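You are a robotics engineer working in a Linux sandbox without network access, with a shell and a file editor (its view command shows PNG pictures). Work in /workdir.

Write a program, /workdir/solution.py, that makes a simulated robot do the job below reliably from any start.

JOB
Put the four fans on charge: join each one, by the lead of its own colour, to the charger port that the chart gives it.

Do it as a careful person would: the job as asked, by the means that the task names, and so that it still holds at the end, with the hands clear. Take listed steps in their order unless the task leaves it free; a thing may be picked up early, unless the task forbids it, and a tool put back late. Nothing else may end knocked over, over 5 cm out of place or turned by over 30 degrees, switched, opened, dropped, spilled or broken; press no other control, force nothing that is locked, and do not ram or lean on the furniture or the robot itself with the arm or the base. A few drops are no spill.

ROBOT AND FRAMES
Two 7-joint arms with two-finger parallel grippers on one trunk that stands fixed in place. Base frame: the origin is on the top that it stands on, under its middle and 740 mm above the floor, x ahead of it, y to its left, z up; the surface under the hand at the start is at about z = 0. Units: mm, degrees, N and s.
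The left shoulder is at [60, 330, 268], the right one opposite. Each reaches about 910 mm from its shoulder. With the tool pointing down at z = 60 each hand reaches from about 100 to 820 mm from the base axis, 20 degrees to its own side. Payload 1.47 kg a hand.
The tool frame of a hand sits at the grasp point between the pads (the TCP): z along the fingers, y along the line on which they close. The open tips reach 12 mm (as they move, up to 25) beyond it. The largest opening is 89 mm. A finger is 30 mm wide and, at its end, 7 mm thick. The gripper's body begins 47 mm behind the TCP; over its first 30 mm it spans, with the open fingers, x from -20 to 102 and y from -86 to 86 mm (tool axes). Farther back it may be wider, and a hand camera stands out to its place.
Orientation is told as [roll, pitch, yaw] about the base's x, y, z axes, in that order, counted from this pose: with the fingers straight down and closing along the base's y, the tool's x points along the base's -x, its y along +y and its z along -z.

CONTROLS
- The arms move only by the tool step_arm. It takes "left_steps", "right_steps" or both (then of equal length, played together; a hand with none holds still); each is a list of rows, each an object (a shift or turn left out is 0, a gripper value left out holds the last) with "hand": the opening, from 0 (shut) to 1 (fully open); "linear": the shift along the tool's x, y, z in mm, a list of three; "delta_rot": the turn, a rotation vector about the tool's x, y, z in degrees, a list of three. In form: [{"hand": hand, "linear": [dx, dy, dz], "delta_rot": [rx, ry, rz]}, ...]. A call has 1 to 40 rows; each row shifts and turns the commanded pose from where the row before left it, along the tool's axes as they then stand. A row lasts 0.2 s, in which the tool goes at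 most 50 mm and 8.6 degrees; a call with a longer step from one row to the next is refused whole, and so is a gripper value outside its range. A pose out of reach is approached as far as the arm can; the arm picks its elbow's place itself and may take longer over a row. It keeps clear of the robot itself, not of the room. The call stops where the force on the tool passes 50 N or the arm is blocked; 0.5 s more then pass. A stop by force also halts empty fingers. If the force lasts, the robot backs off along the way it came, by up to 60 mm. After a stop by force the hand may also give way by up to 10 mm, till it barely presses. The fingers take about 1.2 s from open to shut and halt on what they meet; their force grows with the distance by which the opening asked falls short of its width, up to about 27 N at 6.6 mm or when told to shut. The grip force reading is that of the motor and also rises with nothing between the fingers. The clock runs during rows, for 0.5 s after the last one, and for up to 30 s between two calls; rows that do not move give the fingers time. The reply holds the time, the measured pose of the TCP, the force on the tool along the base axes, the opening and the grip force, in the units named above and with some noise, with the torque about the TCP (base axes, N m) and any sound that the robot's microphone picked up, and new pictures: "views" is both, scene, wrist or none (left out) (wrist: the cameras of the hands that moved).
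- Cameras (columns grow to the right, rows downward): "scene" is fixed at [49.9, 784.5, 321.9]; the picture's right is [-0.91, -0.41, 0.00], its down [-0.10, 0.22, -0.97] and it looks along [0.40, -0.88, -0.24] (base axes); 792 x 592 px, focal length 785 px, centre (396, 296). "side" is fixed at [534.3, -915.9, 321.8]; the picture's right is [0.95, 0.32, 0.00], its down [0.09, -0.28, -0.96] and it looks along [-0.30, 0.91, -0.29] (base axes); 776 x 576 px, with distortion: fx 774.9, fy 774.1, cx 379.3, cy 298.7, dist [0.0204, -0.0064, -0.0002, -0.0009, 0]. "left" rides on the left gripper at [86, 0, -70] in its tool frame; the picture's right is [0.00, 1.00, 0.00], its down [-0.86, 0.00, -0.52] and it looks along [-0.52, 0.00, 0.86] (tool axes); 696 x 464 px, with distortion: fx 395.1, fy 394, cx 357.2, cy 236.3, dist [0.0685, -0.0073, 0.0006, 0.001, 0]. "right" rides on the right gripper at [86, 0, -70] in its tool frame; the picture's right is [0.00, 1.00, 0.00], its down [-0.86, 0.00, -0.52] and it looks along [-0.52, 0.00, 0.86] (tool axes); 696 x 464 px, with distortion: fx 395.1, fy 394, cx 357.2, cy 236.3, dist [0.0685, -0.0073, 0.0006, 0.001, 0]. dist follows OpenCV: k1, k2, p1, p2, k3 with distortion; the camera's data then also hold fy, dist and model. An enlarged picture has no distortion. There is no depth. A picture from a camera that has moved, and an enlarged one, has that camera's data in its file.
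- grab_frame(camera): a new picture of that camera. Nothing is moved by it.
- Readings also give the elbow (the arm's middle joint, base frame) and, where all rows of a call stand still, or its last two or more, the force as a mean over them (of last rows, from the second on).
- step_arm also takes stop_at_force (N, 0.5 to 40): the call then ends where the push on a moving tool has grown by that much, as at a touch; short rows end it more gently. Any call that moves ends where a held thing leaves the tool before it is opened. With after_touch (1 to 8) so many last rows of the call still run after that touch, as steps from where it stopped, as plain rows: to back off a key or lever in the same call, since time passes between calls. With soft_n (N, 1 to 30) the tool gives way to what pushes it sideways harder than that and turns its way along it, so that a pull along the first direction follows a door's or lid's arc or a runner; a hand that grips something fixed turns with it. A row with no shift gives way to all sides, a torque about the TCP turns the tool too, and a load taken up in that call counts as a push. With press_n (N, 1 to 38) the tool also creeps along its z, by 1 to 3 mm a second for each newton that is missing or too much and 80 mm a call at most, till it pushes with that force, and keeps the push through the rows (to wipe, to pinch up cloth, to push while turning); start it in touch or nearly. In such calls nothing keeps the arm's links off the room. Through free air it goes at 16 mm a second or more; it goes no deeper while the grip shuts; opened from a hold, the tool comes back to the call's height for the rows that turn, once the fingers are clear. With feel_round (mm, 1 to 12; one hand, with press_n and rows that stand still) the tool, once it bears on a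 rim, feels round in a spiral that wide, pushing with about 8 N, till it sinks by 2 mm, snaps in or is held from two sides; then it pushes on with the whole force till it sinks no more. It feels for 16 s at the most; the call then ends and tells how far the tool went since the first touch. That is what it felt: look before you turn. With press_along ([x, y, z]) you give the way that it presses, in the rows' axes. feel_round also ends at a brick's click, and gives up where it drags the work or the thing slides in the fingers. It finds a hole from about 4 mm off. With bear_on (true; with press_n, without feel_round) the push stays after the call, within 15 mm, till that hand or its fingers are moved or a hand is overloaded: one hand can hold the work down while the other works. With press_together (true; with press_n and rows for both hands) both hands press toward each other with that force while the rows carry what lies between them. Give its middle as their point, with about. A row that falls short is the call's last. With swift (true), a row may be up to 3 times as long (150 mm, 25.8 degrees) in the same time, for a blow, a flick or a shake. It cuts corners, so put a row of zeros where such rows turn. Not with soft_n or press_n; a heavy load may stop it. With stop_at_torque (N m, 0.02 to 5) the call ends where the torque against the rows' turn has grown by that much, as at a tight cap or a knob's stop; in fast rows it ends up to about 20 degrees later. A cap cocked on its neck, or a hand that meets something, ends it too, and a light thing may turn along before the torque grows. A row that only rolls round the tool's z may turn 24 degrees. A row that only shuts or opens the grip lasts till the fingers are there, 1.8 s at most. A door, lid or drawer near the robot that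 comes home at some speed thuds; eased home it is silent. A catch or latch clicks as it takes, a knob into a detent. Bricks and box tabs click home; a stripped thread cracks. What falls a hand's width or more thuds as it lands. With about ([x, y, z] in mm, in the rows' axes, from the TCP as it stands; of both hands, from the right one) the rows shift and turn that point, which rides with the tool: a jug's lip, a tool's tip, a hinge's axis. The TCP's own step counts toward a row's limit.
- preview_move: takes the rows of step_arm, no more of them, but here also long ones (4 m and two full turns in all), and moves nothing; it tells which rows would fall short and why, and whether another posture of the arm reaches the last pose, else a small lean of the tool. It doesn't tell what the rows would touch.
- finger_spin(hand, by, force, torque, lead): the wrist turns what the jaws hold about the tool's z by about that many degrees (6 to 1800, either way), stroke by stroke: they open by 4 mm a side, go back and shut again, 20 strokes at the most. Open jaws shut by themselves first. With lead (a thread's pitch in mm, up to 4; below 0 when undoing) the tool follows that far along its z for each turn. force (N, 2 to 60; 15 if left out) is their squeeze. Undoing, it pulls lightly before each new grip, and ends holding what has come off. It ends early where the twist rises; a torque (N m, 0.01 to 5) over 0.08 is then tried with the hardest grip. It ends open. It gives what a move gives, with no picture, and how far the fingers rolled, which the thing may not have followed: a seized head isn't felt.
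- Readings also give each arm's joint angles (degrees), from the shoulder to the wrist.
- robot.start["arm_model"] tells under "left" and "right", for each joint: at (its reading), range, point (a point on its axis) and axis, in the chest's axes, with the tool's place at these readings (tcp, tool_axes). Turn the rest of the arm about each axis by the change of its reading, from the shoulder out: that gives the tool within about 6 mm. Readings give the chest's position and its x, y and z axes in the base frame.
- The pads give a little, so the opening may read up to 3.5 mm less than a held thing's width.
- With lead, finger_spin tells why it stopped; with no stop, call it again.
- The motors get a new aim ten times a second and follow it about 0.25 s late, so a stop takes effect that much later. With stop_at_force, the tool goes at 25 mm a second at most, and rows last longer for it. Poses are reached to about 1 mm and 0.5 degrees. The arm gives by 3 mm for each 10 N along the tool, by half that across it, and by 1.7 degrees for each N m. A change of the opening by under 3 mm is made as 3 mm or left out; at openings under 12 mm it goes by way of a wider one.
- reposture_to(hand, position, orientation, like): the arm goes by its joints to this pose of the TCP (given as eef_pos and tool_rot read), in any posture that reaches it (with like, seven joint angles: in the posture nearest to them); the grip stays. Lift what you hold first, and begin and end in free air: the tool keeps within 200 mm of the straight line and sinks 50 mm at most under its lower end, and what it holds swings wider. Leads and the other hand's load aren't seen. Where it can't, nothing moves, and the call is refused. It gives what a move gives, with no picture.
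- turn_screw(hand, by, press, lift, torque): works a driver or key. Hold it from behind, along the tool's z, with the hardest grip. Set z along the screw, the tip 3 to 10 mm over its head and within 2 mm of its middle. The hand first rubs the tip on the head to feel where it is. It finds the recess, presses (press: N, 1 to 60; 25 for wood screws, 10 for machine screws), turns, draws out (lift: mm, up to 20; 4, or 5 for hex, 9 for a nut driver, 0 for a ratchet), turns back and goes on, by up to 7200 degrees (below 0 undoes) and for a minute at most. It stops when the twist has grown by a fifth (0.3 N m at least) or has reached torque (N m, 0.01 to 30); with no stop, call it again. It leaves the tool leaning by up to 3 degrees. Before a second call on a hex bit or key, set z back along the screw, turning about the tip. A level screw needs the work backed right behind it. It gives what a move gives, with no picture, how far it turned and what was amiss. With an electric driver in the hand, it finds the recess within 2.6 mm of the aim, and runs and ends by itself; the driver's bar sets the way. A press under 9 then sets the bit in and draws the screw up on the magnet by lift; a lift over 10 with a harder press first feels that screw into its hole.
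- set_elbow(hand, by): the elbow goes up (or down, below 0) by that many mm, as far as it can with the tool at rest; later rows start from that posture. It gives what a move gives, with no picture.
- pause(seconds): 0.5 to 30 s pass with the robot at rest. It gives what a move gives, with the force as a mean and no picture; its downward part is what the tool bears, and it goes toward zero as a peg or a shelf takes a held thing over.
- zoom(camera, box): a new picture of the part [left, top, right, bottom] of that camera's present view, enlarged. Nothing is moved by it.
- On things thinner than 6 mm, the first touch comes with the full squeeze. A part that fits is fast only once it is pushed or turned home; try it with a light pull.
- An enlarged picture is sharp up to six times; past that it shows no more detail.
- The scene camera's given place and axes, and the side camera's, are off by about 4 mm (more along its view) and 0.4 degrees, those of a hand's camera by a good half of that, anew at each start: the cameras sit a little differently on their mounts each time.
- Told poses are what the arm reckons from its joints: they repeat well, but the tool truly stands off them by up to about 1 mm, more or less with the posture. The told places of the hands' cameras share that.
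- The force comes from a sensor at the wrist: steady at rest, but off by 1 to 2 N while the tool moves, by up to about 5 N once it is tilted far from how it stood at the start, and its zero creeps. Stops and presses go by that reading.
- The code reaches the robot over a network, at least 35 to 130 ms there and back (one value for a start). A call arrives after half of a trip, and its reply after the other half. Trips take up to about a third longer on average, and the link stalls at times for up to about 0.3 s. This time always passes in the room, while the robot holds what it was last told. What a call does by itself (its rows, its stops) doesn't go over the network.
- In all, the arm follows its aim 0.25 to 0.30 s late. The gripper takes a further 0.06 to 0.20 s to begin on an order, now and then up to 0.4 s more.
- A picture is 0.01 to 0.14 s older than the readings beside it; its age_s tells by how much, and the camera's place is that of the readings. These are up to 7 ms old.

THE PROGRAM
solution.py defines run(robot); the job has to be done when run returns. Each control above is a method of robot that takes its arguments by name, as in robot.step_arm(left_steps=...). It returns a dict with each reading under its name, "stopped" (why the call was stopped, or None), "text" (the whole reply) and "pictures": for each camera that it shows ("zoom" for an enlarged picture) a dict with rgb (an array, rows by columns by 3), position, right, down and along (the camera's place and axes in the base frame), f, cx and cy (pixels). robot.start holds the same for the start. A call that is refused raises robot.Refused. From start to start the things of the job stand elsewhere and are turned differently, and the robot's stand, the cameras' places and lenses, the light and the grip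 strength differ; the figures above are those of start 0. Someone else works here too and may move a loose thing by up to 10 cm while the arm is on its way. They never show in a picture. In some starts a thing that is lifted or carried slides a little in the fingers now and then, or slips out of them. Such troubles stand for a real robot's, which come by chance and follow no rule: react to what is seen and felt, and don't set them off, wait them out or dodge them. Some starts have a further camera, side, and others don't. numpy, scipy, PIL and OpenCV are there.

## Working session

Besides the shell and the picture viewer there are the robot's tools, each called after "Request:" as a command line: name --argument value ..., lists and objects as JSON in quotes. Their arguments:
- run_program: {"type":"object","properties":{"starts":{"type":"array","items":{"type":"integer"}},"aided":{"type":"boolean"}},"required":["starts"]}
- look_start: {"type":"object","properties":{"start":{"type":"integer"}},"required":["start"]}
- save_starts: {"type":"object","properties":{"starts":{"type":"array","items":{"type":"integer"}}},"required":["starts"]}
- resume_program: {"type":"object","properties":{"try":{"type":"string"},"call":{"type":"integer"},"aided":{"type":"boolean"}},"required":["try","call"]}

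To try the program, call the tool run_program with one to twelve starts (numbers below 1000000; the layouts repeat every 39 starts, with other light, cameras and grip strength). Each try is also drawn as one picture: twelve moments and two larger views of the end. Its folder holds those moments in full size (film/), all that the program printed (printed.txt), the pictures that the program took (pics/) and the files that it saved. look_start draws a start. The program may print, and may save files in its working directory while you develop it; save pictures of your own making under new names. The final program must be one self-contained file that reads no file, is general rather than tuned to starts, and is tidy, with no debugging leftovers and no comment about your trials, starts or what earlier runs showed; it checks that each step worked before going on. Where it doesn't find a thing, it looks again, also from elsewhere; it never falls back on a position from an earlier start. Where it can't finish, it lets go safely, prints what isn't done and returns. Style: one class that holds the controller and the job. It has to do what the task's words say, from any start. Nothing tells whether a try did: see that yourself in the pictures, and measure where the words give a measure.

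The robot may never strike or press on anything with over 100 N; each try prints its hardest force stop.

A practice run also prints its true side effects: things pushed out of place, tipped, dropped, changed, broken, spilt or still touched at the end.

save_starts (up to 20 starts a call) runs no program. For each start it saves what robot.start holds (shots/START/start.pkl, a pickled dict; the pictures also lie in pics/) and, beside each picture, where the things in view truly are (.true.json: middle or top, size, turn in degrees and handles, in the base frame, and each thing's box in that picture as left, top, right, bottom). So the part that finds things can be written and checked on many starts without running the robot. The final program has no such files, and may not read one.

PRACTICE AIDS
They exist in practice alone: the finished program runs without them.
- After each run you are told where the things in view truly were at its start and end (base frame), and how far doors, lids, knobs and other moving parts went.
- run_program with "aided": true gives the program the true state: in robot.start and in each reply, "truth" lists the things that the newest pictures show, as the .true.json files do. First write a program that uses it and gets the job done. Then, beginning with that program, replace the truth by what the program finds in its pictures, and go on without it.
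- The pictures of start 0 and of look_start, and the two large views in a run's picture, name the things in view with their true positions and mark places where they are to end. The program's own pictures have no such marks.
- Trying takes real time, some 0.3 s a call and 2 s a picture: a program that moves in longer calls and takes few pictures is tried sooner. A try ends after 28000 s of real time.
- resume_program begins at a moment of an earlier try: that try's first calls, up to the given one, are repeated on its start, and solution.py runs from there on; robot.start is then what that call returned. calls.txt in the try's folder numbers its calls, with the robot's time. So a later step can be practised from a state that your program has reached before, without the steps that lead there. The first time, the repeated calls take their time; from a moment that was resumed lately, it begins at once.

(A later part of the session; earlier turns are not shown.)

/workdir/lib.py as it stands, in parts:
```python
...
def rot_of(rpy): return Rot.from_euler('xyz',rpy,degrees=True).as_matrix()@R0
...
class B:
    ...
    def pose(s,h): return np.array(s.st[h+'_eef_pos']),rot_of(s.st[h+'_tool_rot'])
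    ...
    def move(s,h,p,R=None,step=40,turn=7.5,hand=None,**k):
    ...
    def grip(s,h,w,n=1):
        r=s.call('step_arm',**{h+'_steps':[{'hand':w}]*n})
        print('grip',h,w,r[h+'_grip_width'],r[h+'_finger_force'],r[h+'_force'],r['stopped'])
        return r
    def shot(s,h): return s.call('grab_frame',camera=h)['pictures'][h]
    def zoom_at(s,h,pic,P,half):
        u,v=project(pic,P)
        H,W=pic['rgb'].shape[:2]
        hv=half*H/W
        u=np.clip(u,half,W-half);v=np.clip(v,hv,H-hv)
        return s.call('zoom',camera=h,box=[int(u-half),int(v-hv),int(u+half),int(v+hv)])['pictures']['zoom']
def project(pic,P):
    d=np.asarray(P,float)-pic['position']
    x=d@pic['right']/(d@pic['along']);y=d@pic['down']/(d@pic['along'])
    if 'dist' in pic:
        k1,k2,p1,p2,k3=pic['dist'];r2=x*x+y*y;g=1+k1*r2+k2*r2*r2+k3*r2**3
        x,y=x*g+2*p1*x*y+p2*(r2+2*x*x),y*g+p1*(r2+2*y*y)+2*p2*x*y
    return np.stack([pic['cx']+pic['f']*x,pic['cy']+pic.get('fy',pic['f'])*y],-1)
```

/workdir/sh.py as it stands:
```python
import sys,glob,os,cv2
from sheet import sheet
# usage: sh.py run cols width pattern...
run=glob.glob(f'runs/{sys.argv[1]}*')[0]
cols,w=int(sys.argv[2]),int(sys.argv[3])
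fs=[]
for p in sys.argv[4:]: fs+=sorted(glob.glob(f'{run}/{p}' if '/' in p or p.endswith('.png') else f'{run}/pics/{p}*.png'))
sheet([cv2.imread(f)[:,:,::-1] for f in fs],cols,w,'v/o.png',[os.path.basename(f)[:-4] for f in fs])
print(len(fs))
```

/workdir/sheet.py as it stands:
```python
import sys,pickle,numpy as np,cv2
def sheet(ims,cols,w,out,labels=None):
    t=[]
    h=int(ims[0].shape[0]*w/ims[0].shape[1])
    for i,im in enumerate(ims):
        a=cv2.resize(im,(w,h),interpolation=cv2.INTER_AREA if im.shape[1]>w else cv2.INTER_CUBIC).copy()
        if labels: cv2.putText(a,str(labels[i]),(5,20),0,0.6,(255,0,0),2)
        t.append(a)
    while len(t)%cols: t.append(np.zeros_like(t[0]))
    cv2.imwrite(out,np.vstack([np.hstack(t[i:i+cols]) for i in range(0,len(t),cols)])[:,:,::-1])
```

View /workdir/v/o.png

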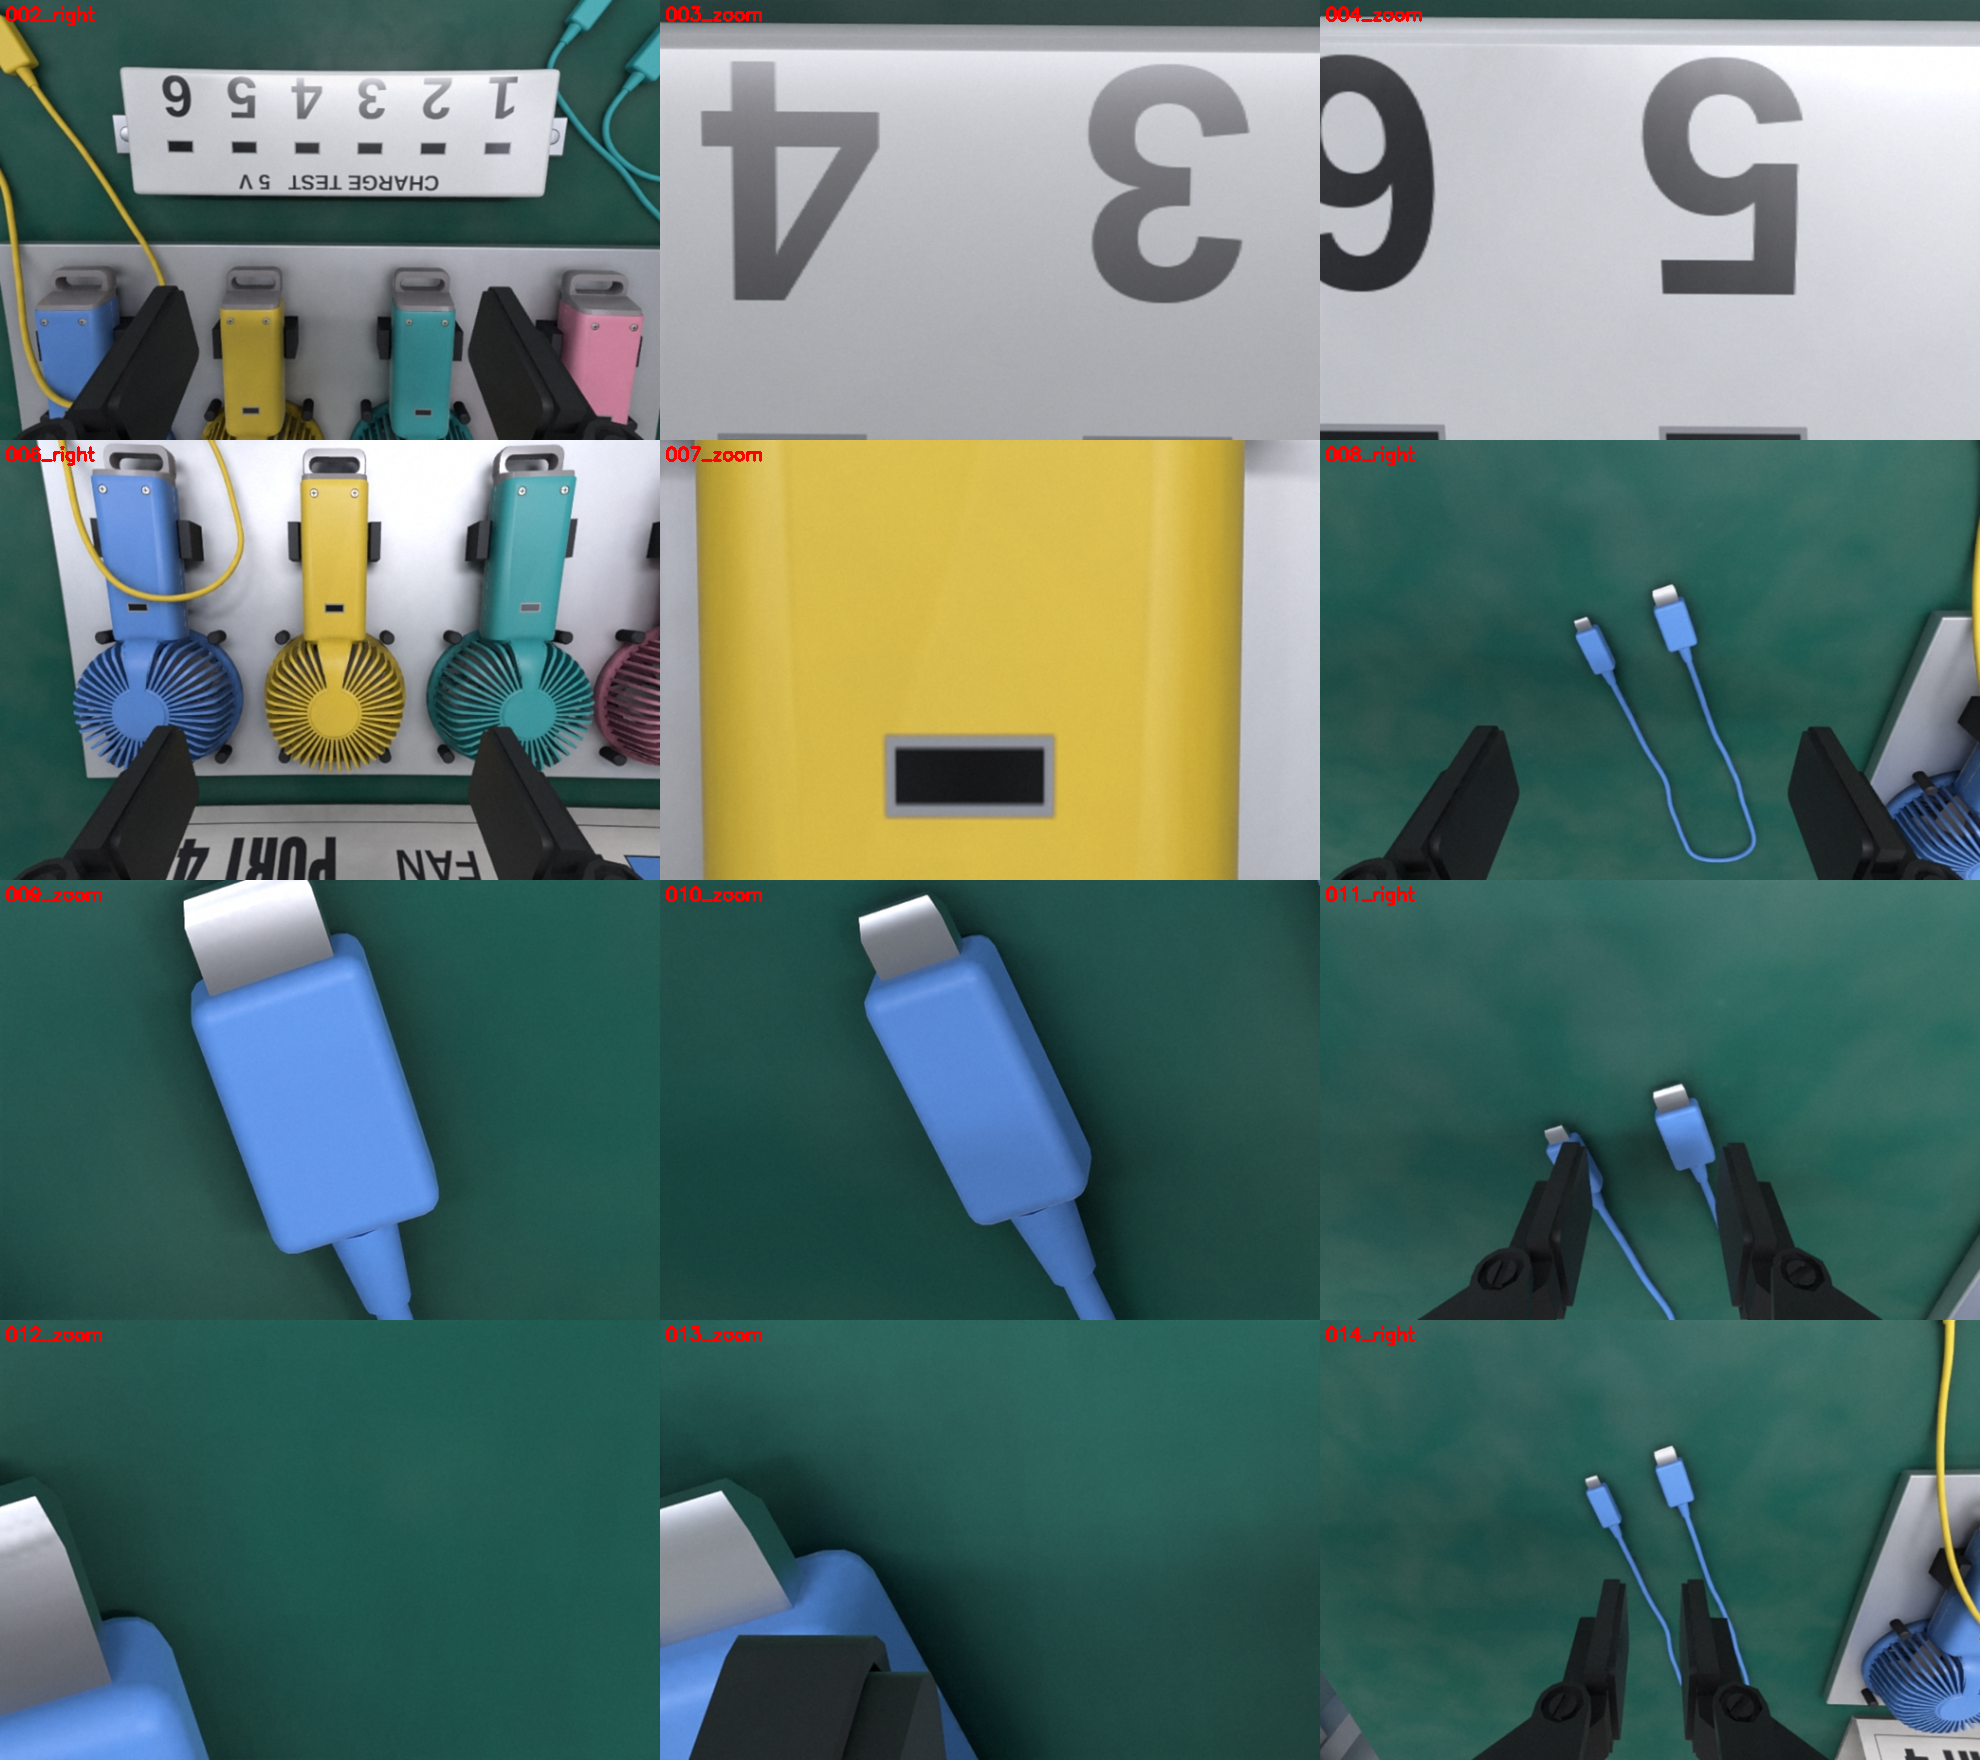

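```bash
cd /workdir; cat lib.py > solution.py; cat >> solution.py <<'E'
def run(robot):
    b=B(robot)
    b.move('left',[350,400,280])
    b.move('right',[420,-520,150],rot_of([0,0,15]),hand=0.19)
    b.grip('right',0.19,6)
    pic=b.shot('side'); print(b.pose('right'))
    b.zoom_at('side',pic,[420,-520,230],300)
    b.zoom_at('side',pic,[420,-520,160],100)
    b.move('right',[420,-520,150],rot_of([0,0,105]))
    pic=b.shot('side'); print(b.pose('right'))
    b.zoom_at('side',pic,[420,-520,230],300)
    b.zoom_at('side',pic,[420,-520,160],100)
    b.grip('right',0.5,6)
    b.zoom_at('side',pic,[420,-520,160],100)
    b.move('right',[420,-420,150],rot_of([0,0,0]),hand=1)
    for p,pitch in (([330,-50,100],30),([300,-50,90],0),([290,30,90],-20)):
        r=b.move('right',p,rot_of([0,pitch,0]),views='wrist');pic=r['pictures']['right']
        b.zoom_at('right',pic,[278,-33,35],58)
    for p,pitch in (([480,-103,110],30),([450,-103,90],0),([430,-103,110],-20)):
        r=b.move('right',p,rot_of([0,pitch,0]),views='wrist');pic=r['pictures']['right']
        b.zoom_at('right',pic,[440,-103,43],58)
    b.move('right',[342,-420,150],rot_of([0,0,19]))
    for p,pitch in (([380,-410,60],30),([342,-420,50],0),([320,-430,70],-25)):
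        r=b.move('right',p,rot_of([0,pitch,19]),views='wrist');pic=r['pictures']['right']
        b.zoom_at('right',pic,[342,-408,5],80)
        b.zoom_at('right',pic,[359,-453,5],80)
    pic=b.shot('side')
    b.move('right',[342,-420,250],rot_of([0,0,19]))
    b.zoom_at('side',pic,[342,-430,5],65)
    b.zoom_at('side',pic,[270,-130,15],65)
    b.zoom_at('side',pic,[440,-209,25],120)
E
```

```text
(no output)
```

Request:
run_program --starts '[0]'

```text
start 0: the program ran to its end; ended at 32 s after 40 calls; force stops 0; side effects: none; picture: runs/004_start0/film.png
truly, at the start (base frame, mm): pink charging lead middle [272.0, 248.0, 2.0]; large pink plug middle [161.0, 266.0, 5.0], turned -117.0 degrees; small pink plug middle [140.0, 223.0, 5.0], turned -117.0 degrees; teal charging lead middle [300.0, 158.0, 2.0]; large teal plug middle [219.0, 134.0, 5.0], turned -124.0 degrees; small teal plug middle [193.0, 94.0, 5.0], turned -124.0 degrees; yellow charging lead middle [344.0, -215.0, 18.0]; large yellow plug middle [217.0, -244.0, 5.0], turned -64.0 degrees; small yellow plug middle [239.0, -287.0, 5.0], turned -64.0 degrees; blue charging lead middle [473.0, -387.0, 2.0]; large blue plug middle [342.0, -408.0, 5.0], turned -71.0 degrees; small blue plug middle [359.0, -453.0, 5.0], turned -71.0 degrees; blue hand fan middle [442.0, -209.0, 31.0], turned -90.0 degrees; yellow hand fan middle [442.0, -103.0, 31.0], turned -90.0 degrees; pink hand fan middle [442.0, 109.0, 31.0], turned -90.0 degrees; teal hand fan middle [442.0, 3.0, 31.0], turned -90.0 degrees
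truly, at the end (base frame, mm): pink charging lead middle [272.0, 248.0, 2.0]; large pink plug middle [161.0, 266.0, 5.0], turned -117.0 degrees; small pink plug middle [140.0, 223.0, 5.0], turned -117.0 degrees; teal charging lead middle [300.0, 158.0, 2.0]; large teal plug middle [219.0, 134.0, 5.0], turned -124.0 degrees; small teal plug middle [193.0, 94.0, 5.0], turned -124.0 degrees; yellow charging lead middle [344.0, -215.0, 18.0]; large yellow plug middle [217.0, -244.0, 5.0], turned -64.0 degrees; small yellow plug middle [239.0, -287.0, 5.0], turned -64.0 degrees; blue charging lead middle [473.0, -387.0, 2.0]; large blue plug middle [342.0, -408.0, 5.0], turned -71.0 degrees; small blue plug middle [359.0, -453.0, 5.0], turned -71.0 degrees; blue hand fan middle [442.0, -209.0, 31.0], turned -90.0 degrees; pink hand fan middle [442.0, 109.0, 31.0], turned -90.0 degrees; yellow hand fan middle [442.0, -103.0, 31.0], turned -90.0 degrees
move left [350 400 280] err [-0.2  0.   0. ] 0.14 None [0.2, 0.0, 0.0] [34.0, -45.8, -34.7, 138.7, -24.2, 82.2, -168.4]
move right [ 420 -520  150] err [ 0.1 -0.5 -0.6] 0.36 None [0.1, 0.1, 0.1] [66.5, -68.4, -75.9, 131.4, -64.7, 85.6, -175.5]
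grip right 0.19 16.8 0.1 [0.0, 0.1, 0.3] None
(array([ 420.4, -519.8,  150.1]), array([[-0.96546675, -0.26049116,  0.00427944],
       [-0.26050292,  0.96546992, -0.0024608 ],
       [-0.00349065, -0.00349063, -0.99998782]]))
move right [ 420 -520  150] err [ 0.4 -0.3 -0.3] 81.7 None [-0.1, 0.0, -0.2] [82.6, -108.1, -60.6, 129.1, -86.4, 124.0, -175.3]
(array([ 420.4, -520.3,  149.7]), array([[-9.18444982e-01, -3.95547698e-01, -9.12631295e-04],
       [-3.95544900e-01,  9.18443778e-01, -2.29334626e-03],
       [ 1.74532837e-03, -1.74532571e-03, -9.99996954e-01]]))
grip right 0.5 44.7 0.1 [0.1, 0.0, -0.1] None
move right [ 420 -420  150] err [-0.3 -0.1  0.9] 0.22 None [0.1, 0.1, 0.0] [84.6, -95.1, -66.2, 136.3, -76.0, 110.1, -137.7]
move right [330 -50 100] err [-1.1  0.1  1.6] 0.4 None [0.4, 0.0, 0.2] [144.9, -87.2, -84.0, 117.9, -54.9, 96.8, -94.4]
move right [300 -50  90] err [0.3 0.  0.2] 0.37 None [0.3, 0.2, -0.1] [139.5, -78.9, -80.1, 141.5, -75.6, 87.2, -78.1]
move right [290  30  90] err [0.2 0.9 1.2] 0.36 None [0.0, -0.1, 0.3] [160.3, -68.4, -83.8, 137.6, -88.3, 87.5, -60.9]
move right [ 480 -103  110] err [-0.4 -1.7 -0.7] 0.51 None [0.0, 0.5, 0.0] [149.6, -82.6, -86.7, 89.7, -55.4, 107.2, -115.2]
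move right [ 450 -103   90] err [-0.3  0.4  0.1] 0.36 None [0.0, 0.3, 0.0] [134.2, -79.3, -83.9, 124.8, -78.1, 89.0, -100.6]
move right [ 430 -103  110] err [ 1.2 -0.2  0.2] 0.1 None [0.6, 0.3, -0.1] [127.3, -75.0, -79.8, 141.7, -92.9, 84.6, -88.7]
move right [ 342 -420  150] err [-0.3  0.4  1. ] 0.1 None [0.0, 0.5, 0.2] [68.3, -94.7, -62.8, 149.9, -68.3, 107.4, -158.5]
move right [ 380 -410   60] err [ 0.4 -0.6  0.1] 0.47 None [-0.5, 0.5, 0.0] [98.9, -80.6, -87.9, 125.8, -67.7, 113.6, -152.0]
move right [ 342 -420   50] err [-0.3  0.1  0. ] 0.47 None [0.1, 0.1, 0.1] [60.9, -95.0, -83.6, 156.4, -86.0, 96.8, -162.0]
move right [ 320 -430   70] err [ 8.   3.7 -7.4] 8.91 None [0.3, 0.0, -0.4] [35.4, -90.3, -86.9, 168.1, -88.7, 74.9, -175.0]
move right [ 342 -420  250] err [ 0.1 -0.7  0.1] 0.64 None [-0.1, -0.2, -0.3] [60.4, -71.7, -49.6, 140.2, -46.8, 98.2, -168.2]
```

```bash
cd /workdir; ls runs/004_start0/pics/*.png | xargs -n1 basename | tr '\n' ' '; python3 sh.py 004 3 660 004_side 005 006 009 010 012  038 039 040
```

```text
000_left.png 000_right.png 000_scene.png 000_side.png 005_side.png 006_zoom.png 007_zoom.png 009_side.png 010_zoom.png 011_zoom.png 013_zoom.png 016_right.png 017_zoom.png 018_right.png 019_zoom.png 020_right.png 022_zoom.png 023_right.png 024_zoom.png 025_right.png 026_zoom.png 027_right.png 029_zoom.png 031_right.png 032_zoom.png 033_zoom.png 034_right.png 036_zoom.png 037_zoom.png 038_right.png 039_zoom.png 040_zoom.png 041_side.png 043_zoom.png 044_zoom.png 045_zoom.png 7
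```

View /workdir/v/o.png

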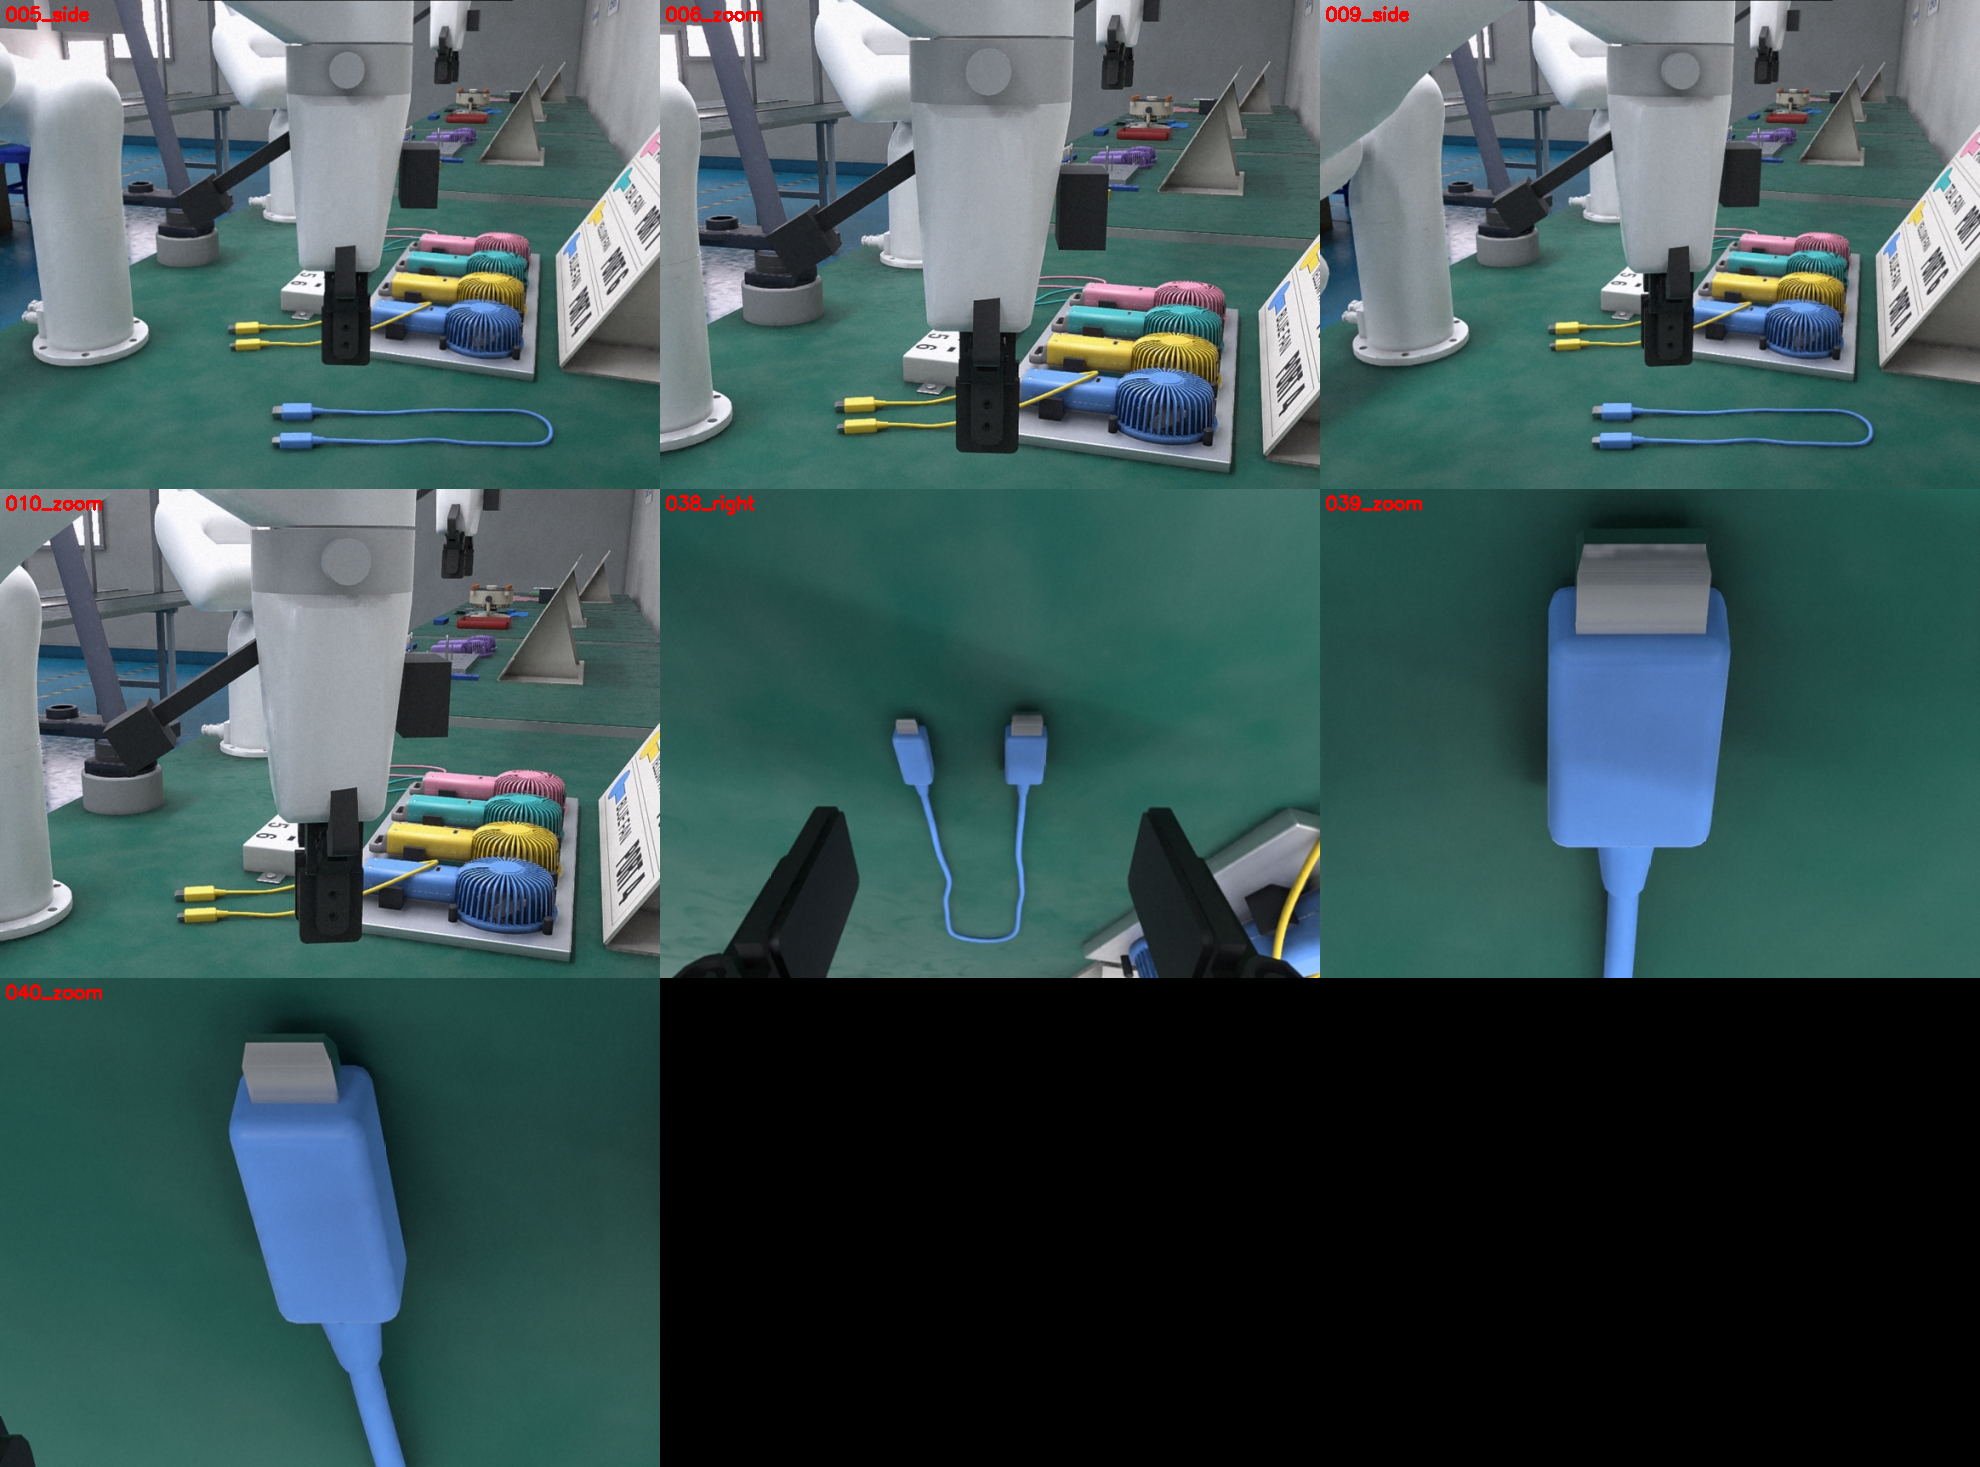

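```bash
cd /workdir; python3 sh.py 004 3 660 017 019 022 024 026 029 032 033 036 043 044 045; cat > tl.py <<'E'
import json,glob,numpy as np,cv2
from lib import *
def load(run,name):
    f=glob.glob(f'runs/{run}*/pics/{name}*.json');f=[x for x in f if 'true' not in x][0]
    p=json.load(open(f))
    for k in('position','right','down','along','dist'):
        if k in p:p[k]=np.array(p[k],float)
    p['rgb']=cv2.imread(f[:-5]+'.png')[:,:,::-1].copy()
    return p
def ortho(pic,o,ex,ey,xr,yr,res):
    xs=np.arange(xr[0],xr[1],res);ys=np.arange(yr[0],yr[1],res)
    P=np.asarray(o,float)+xs[None,:,None]*np.asarray(ex,float)+ys[:,None,None]*np.asarray(ey,float)
    uv=project(pic,P).astype(np.float32)
    return cv2.remap(pic['rgb'],uv[...,0],uv[...,1],cv2.INTER_LINEAR)
def grid(im,xr,yr,res,step):
    im=im.copy()
    for x in np.arange(np.ceil(xr[0]/step)*step,xr[1],step):
        u=int(round((x-xr[0])/res)); im[:,u]=im[:,u]*0.6+np.array([100,0,0]); cv2.putText(im,f'{x:g}',(u+2,10),0,0.35,(255,255,0),1)
    for y in np.arange(np.ceil(yr[0]/step)*step,yr[1],step):
        u=int(round((y-yr[0])/res)); im[u]=im[u]*0.6+np.array([100,0,0]); cv2.putText(im,f'{y:g}',(2,u-2),0,0.35,(255,255,0),1)
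    return im
def save(im,f='v/o.png'): cv2.imwrite(f,im[:,:,::-1])
E
python3 -c "
from tl import *
p=load('004','006');R=rot_of([-0.2,0.2,15.1])
xr,yr=(-80,120),(-200,30)
im=ortho(p,[420.4,-519.8,150.1],R[:,0],R[:,2],xr,yr,0.25)
save(grid(im,xr,yr,0.25,10),'v/g.png')
"
```

```text
12
```

View /workdir/v/o.png

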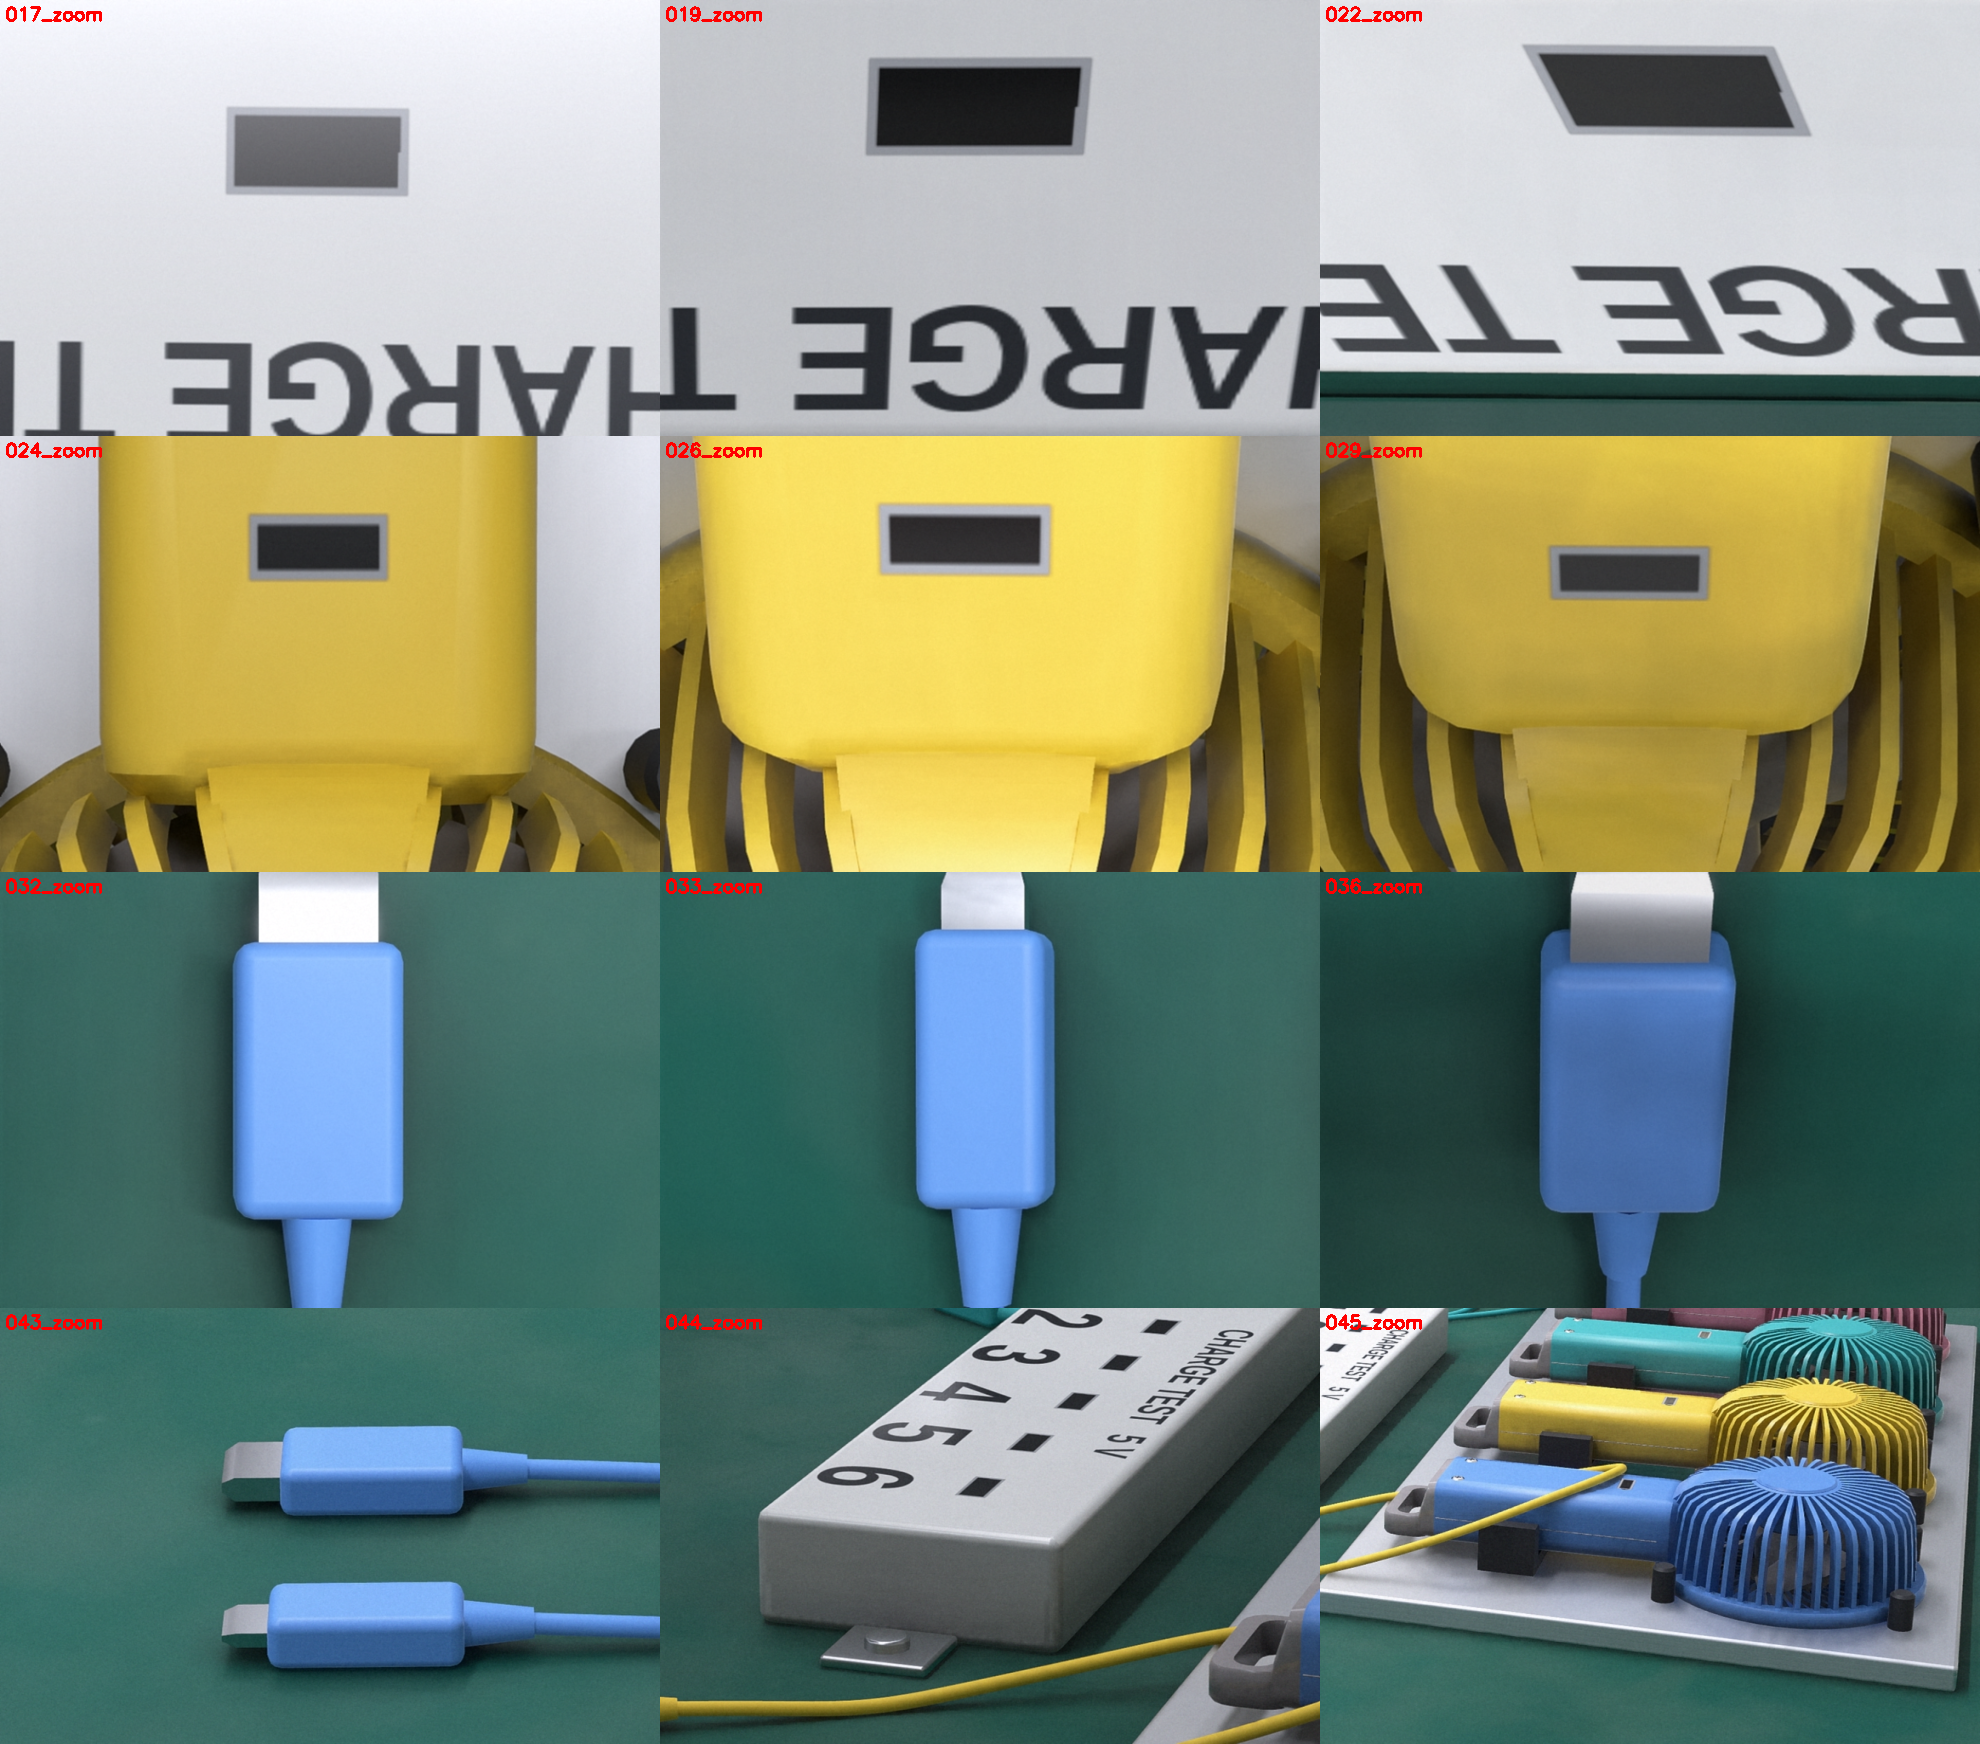

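View /workdir/v/g.png

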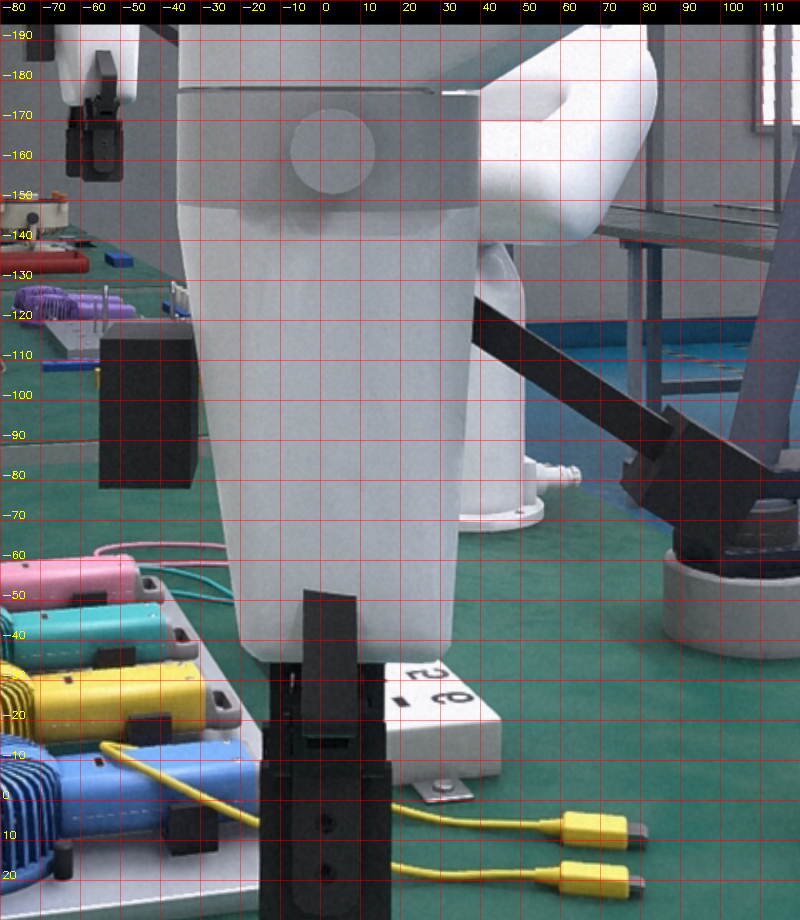

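```bash
cd /workdir; python3 -c "
from sheet import *
S={i:pickle.load(open(f'shots/{i}/start.pkl','rb')) for i in (16,21,10)}
sheet([S[i]['pictures'][c]['rgb'] for i in S for c in ('scene','side')],2,792,'v/o.png',[f'{i}{c}' for i in S for c in ('scene','side')])
"
```

```text
(no output)
```

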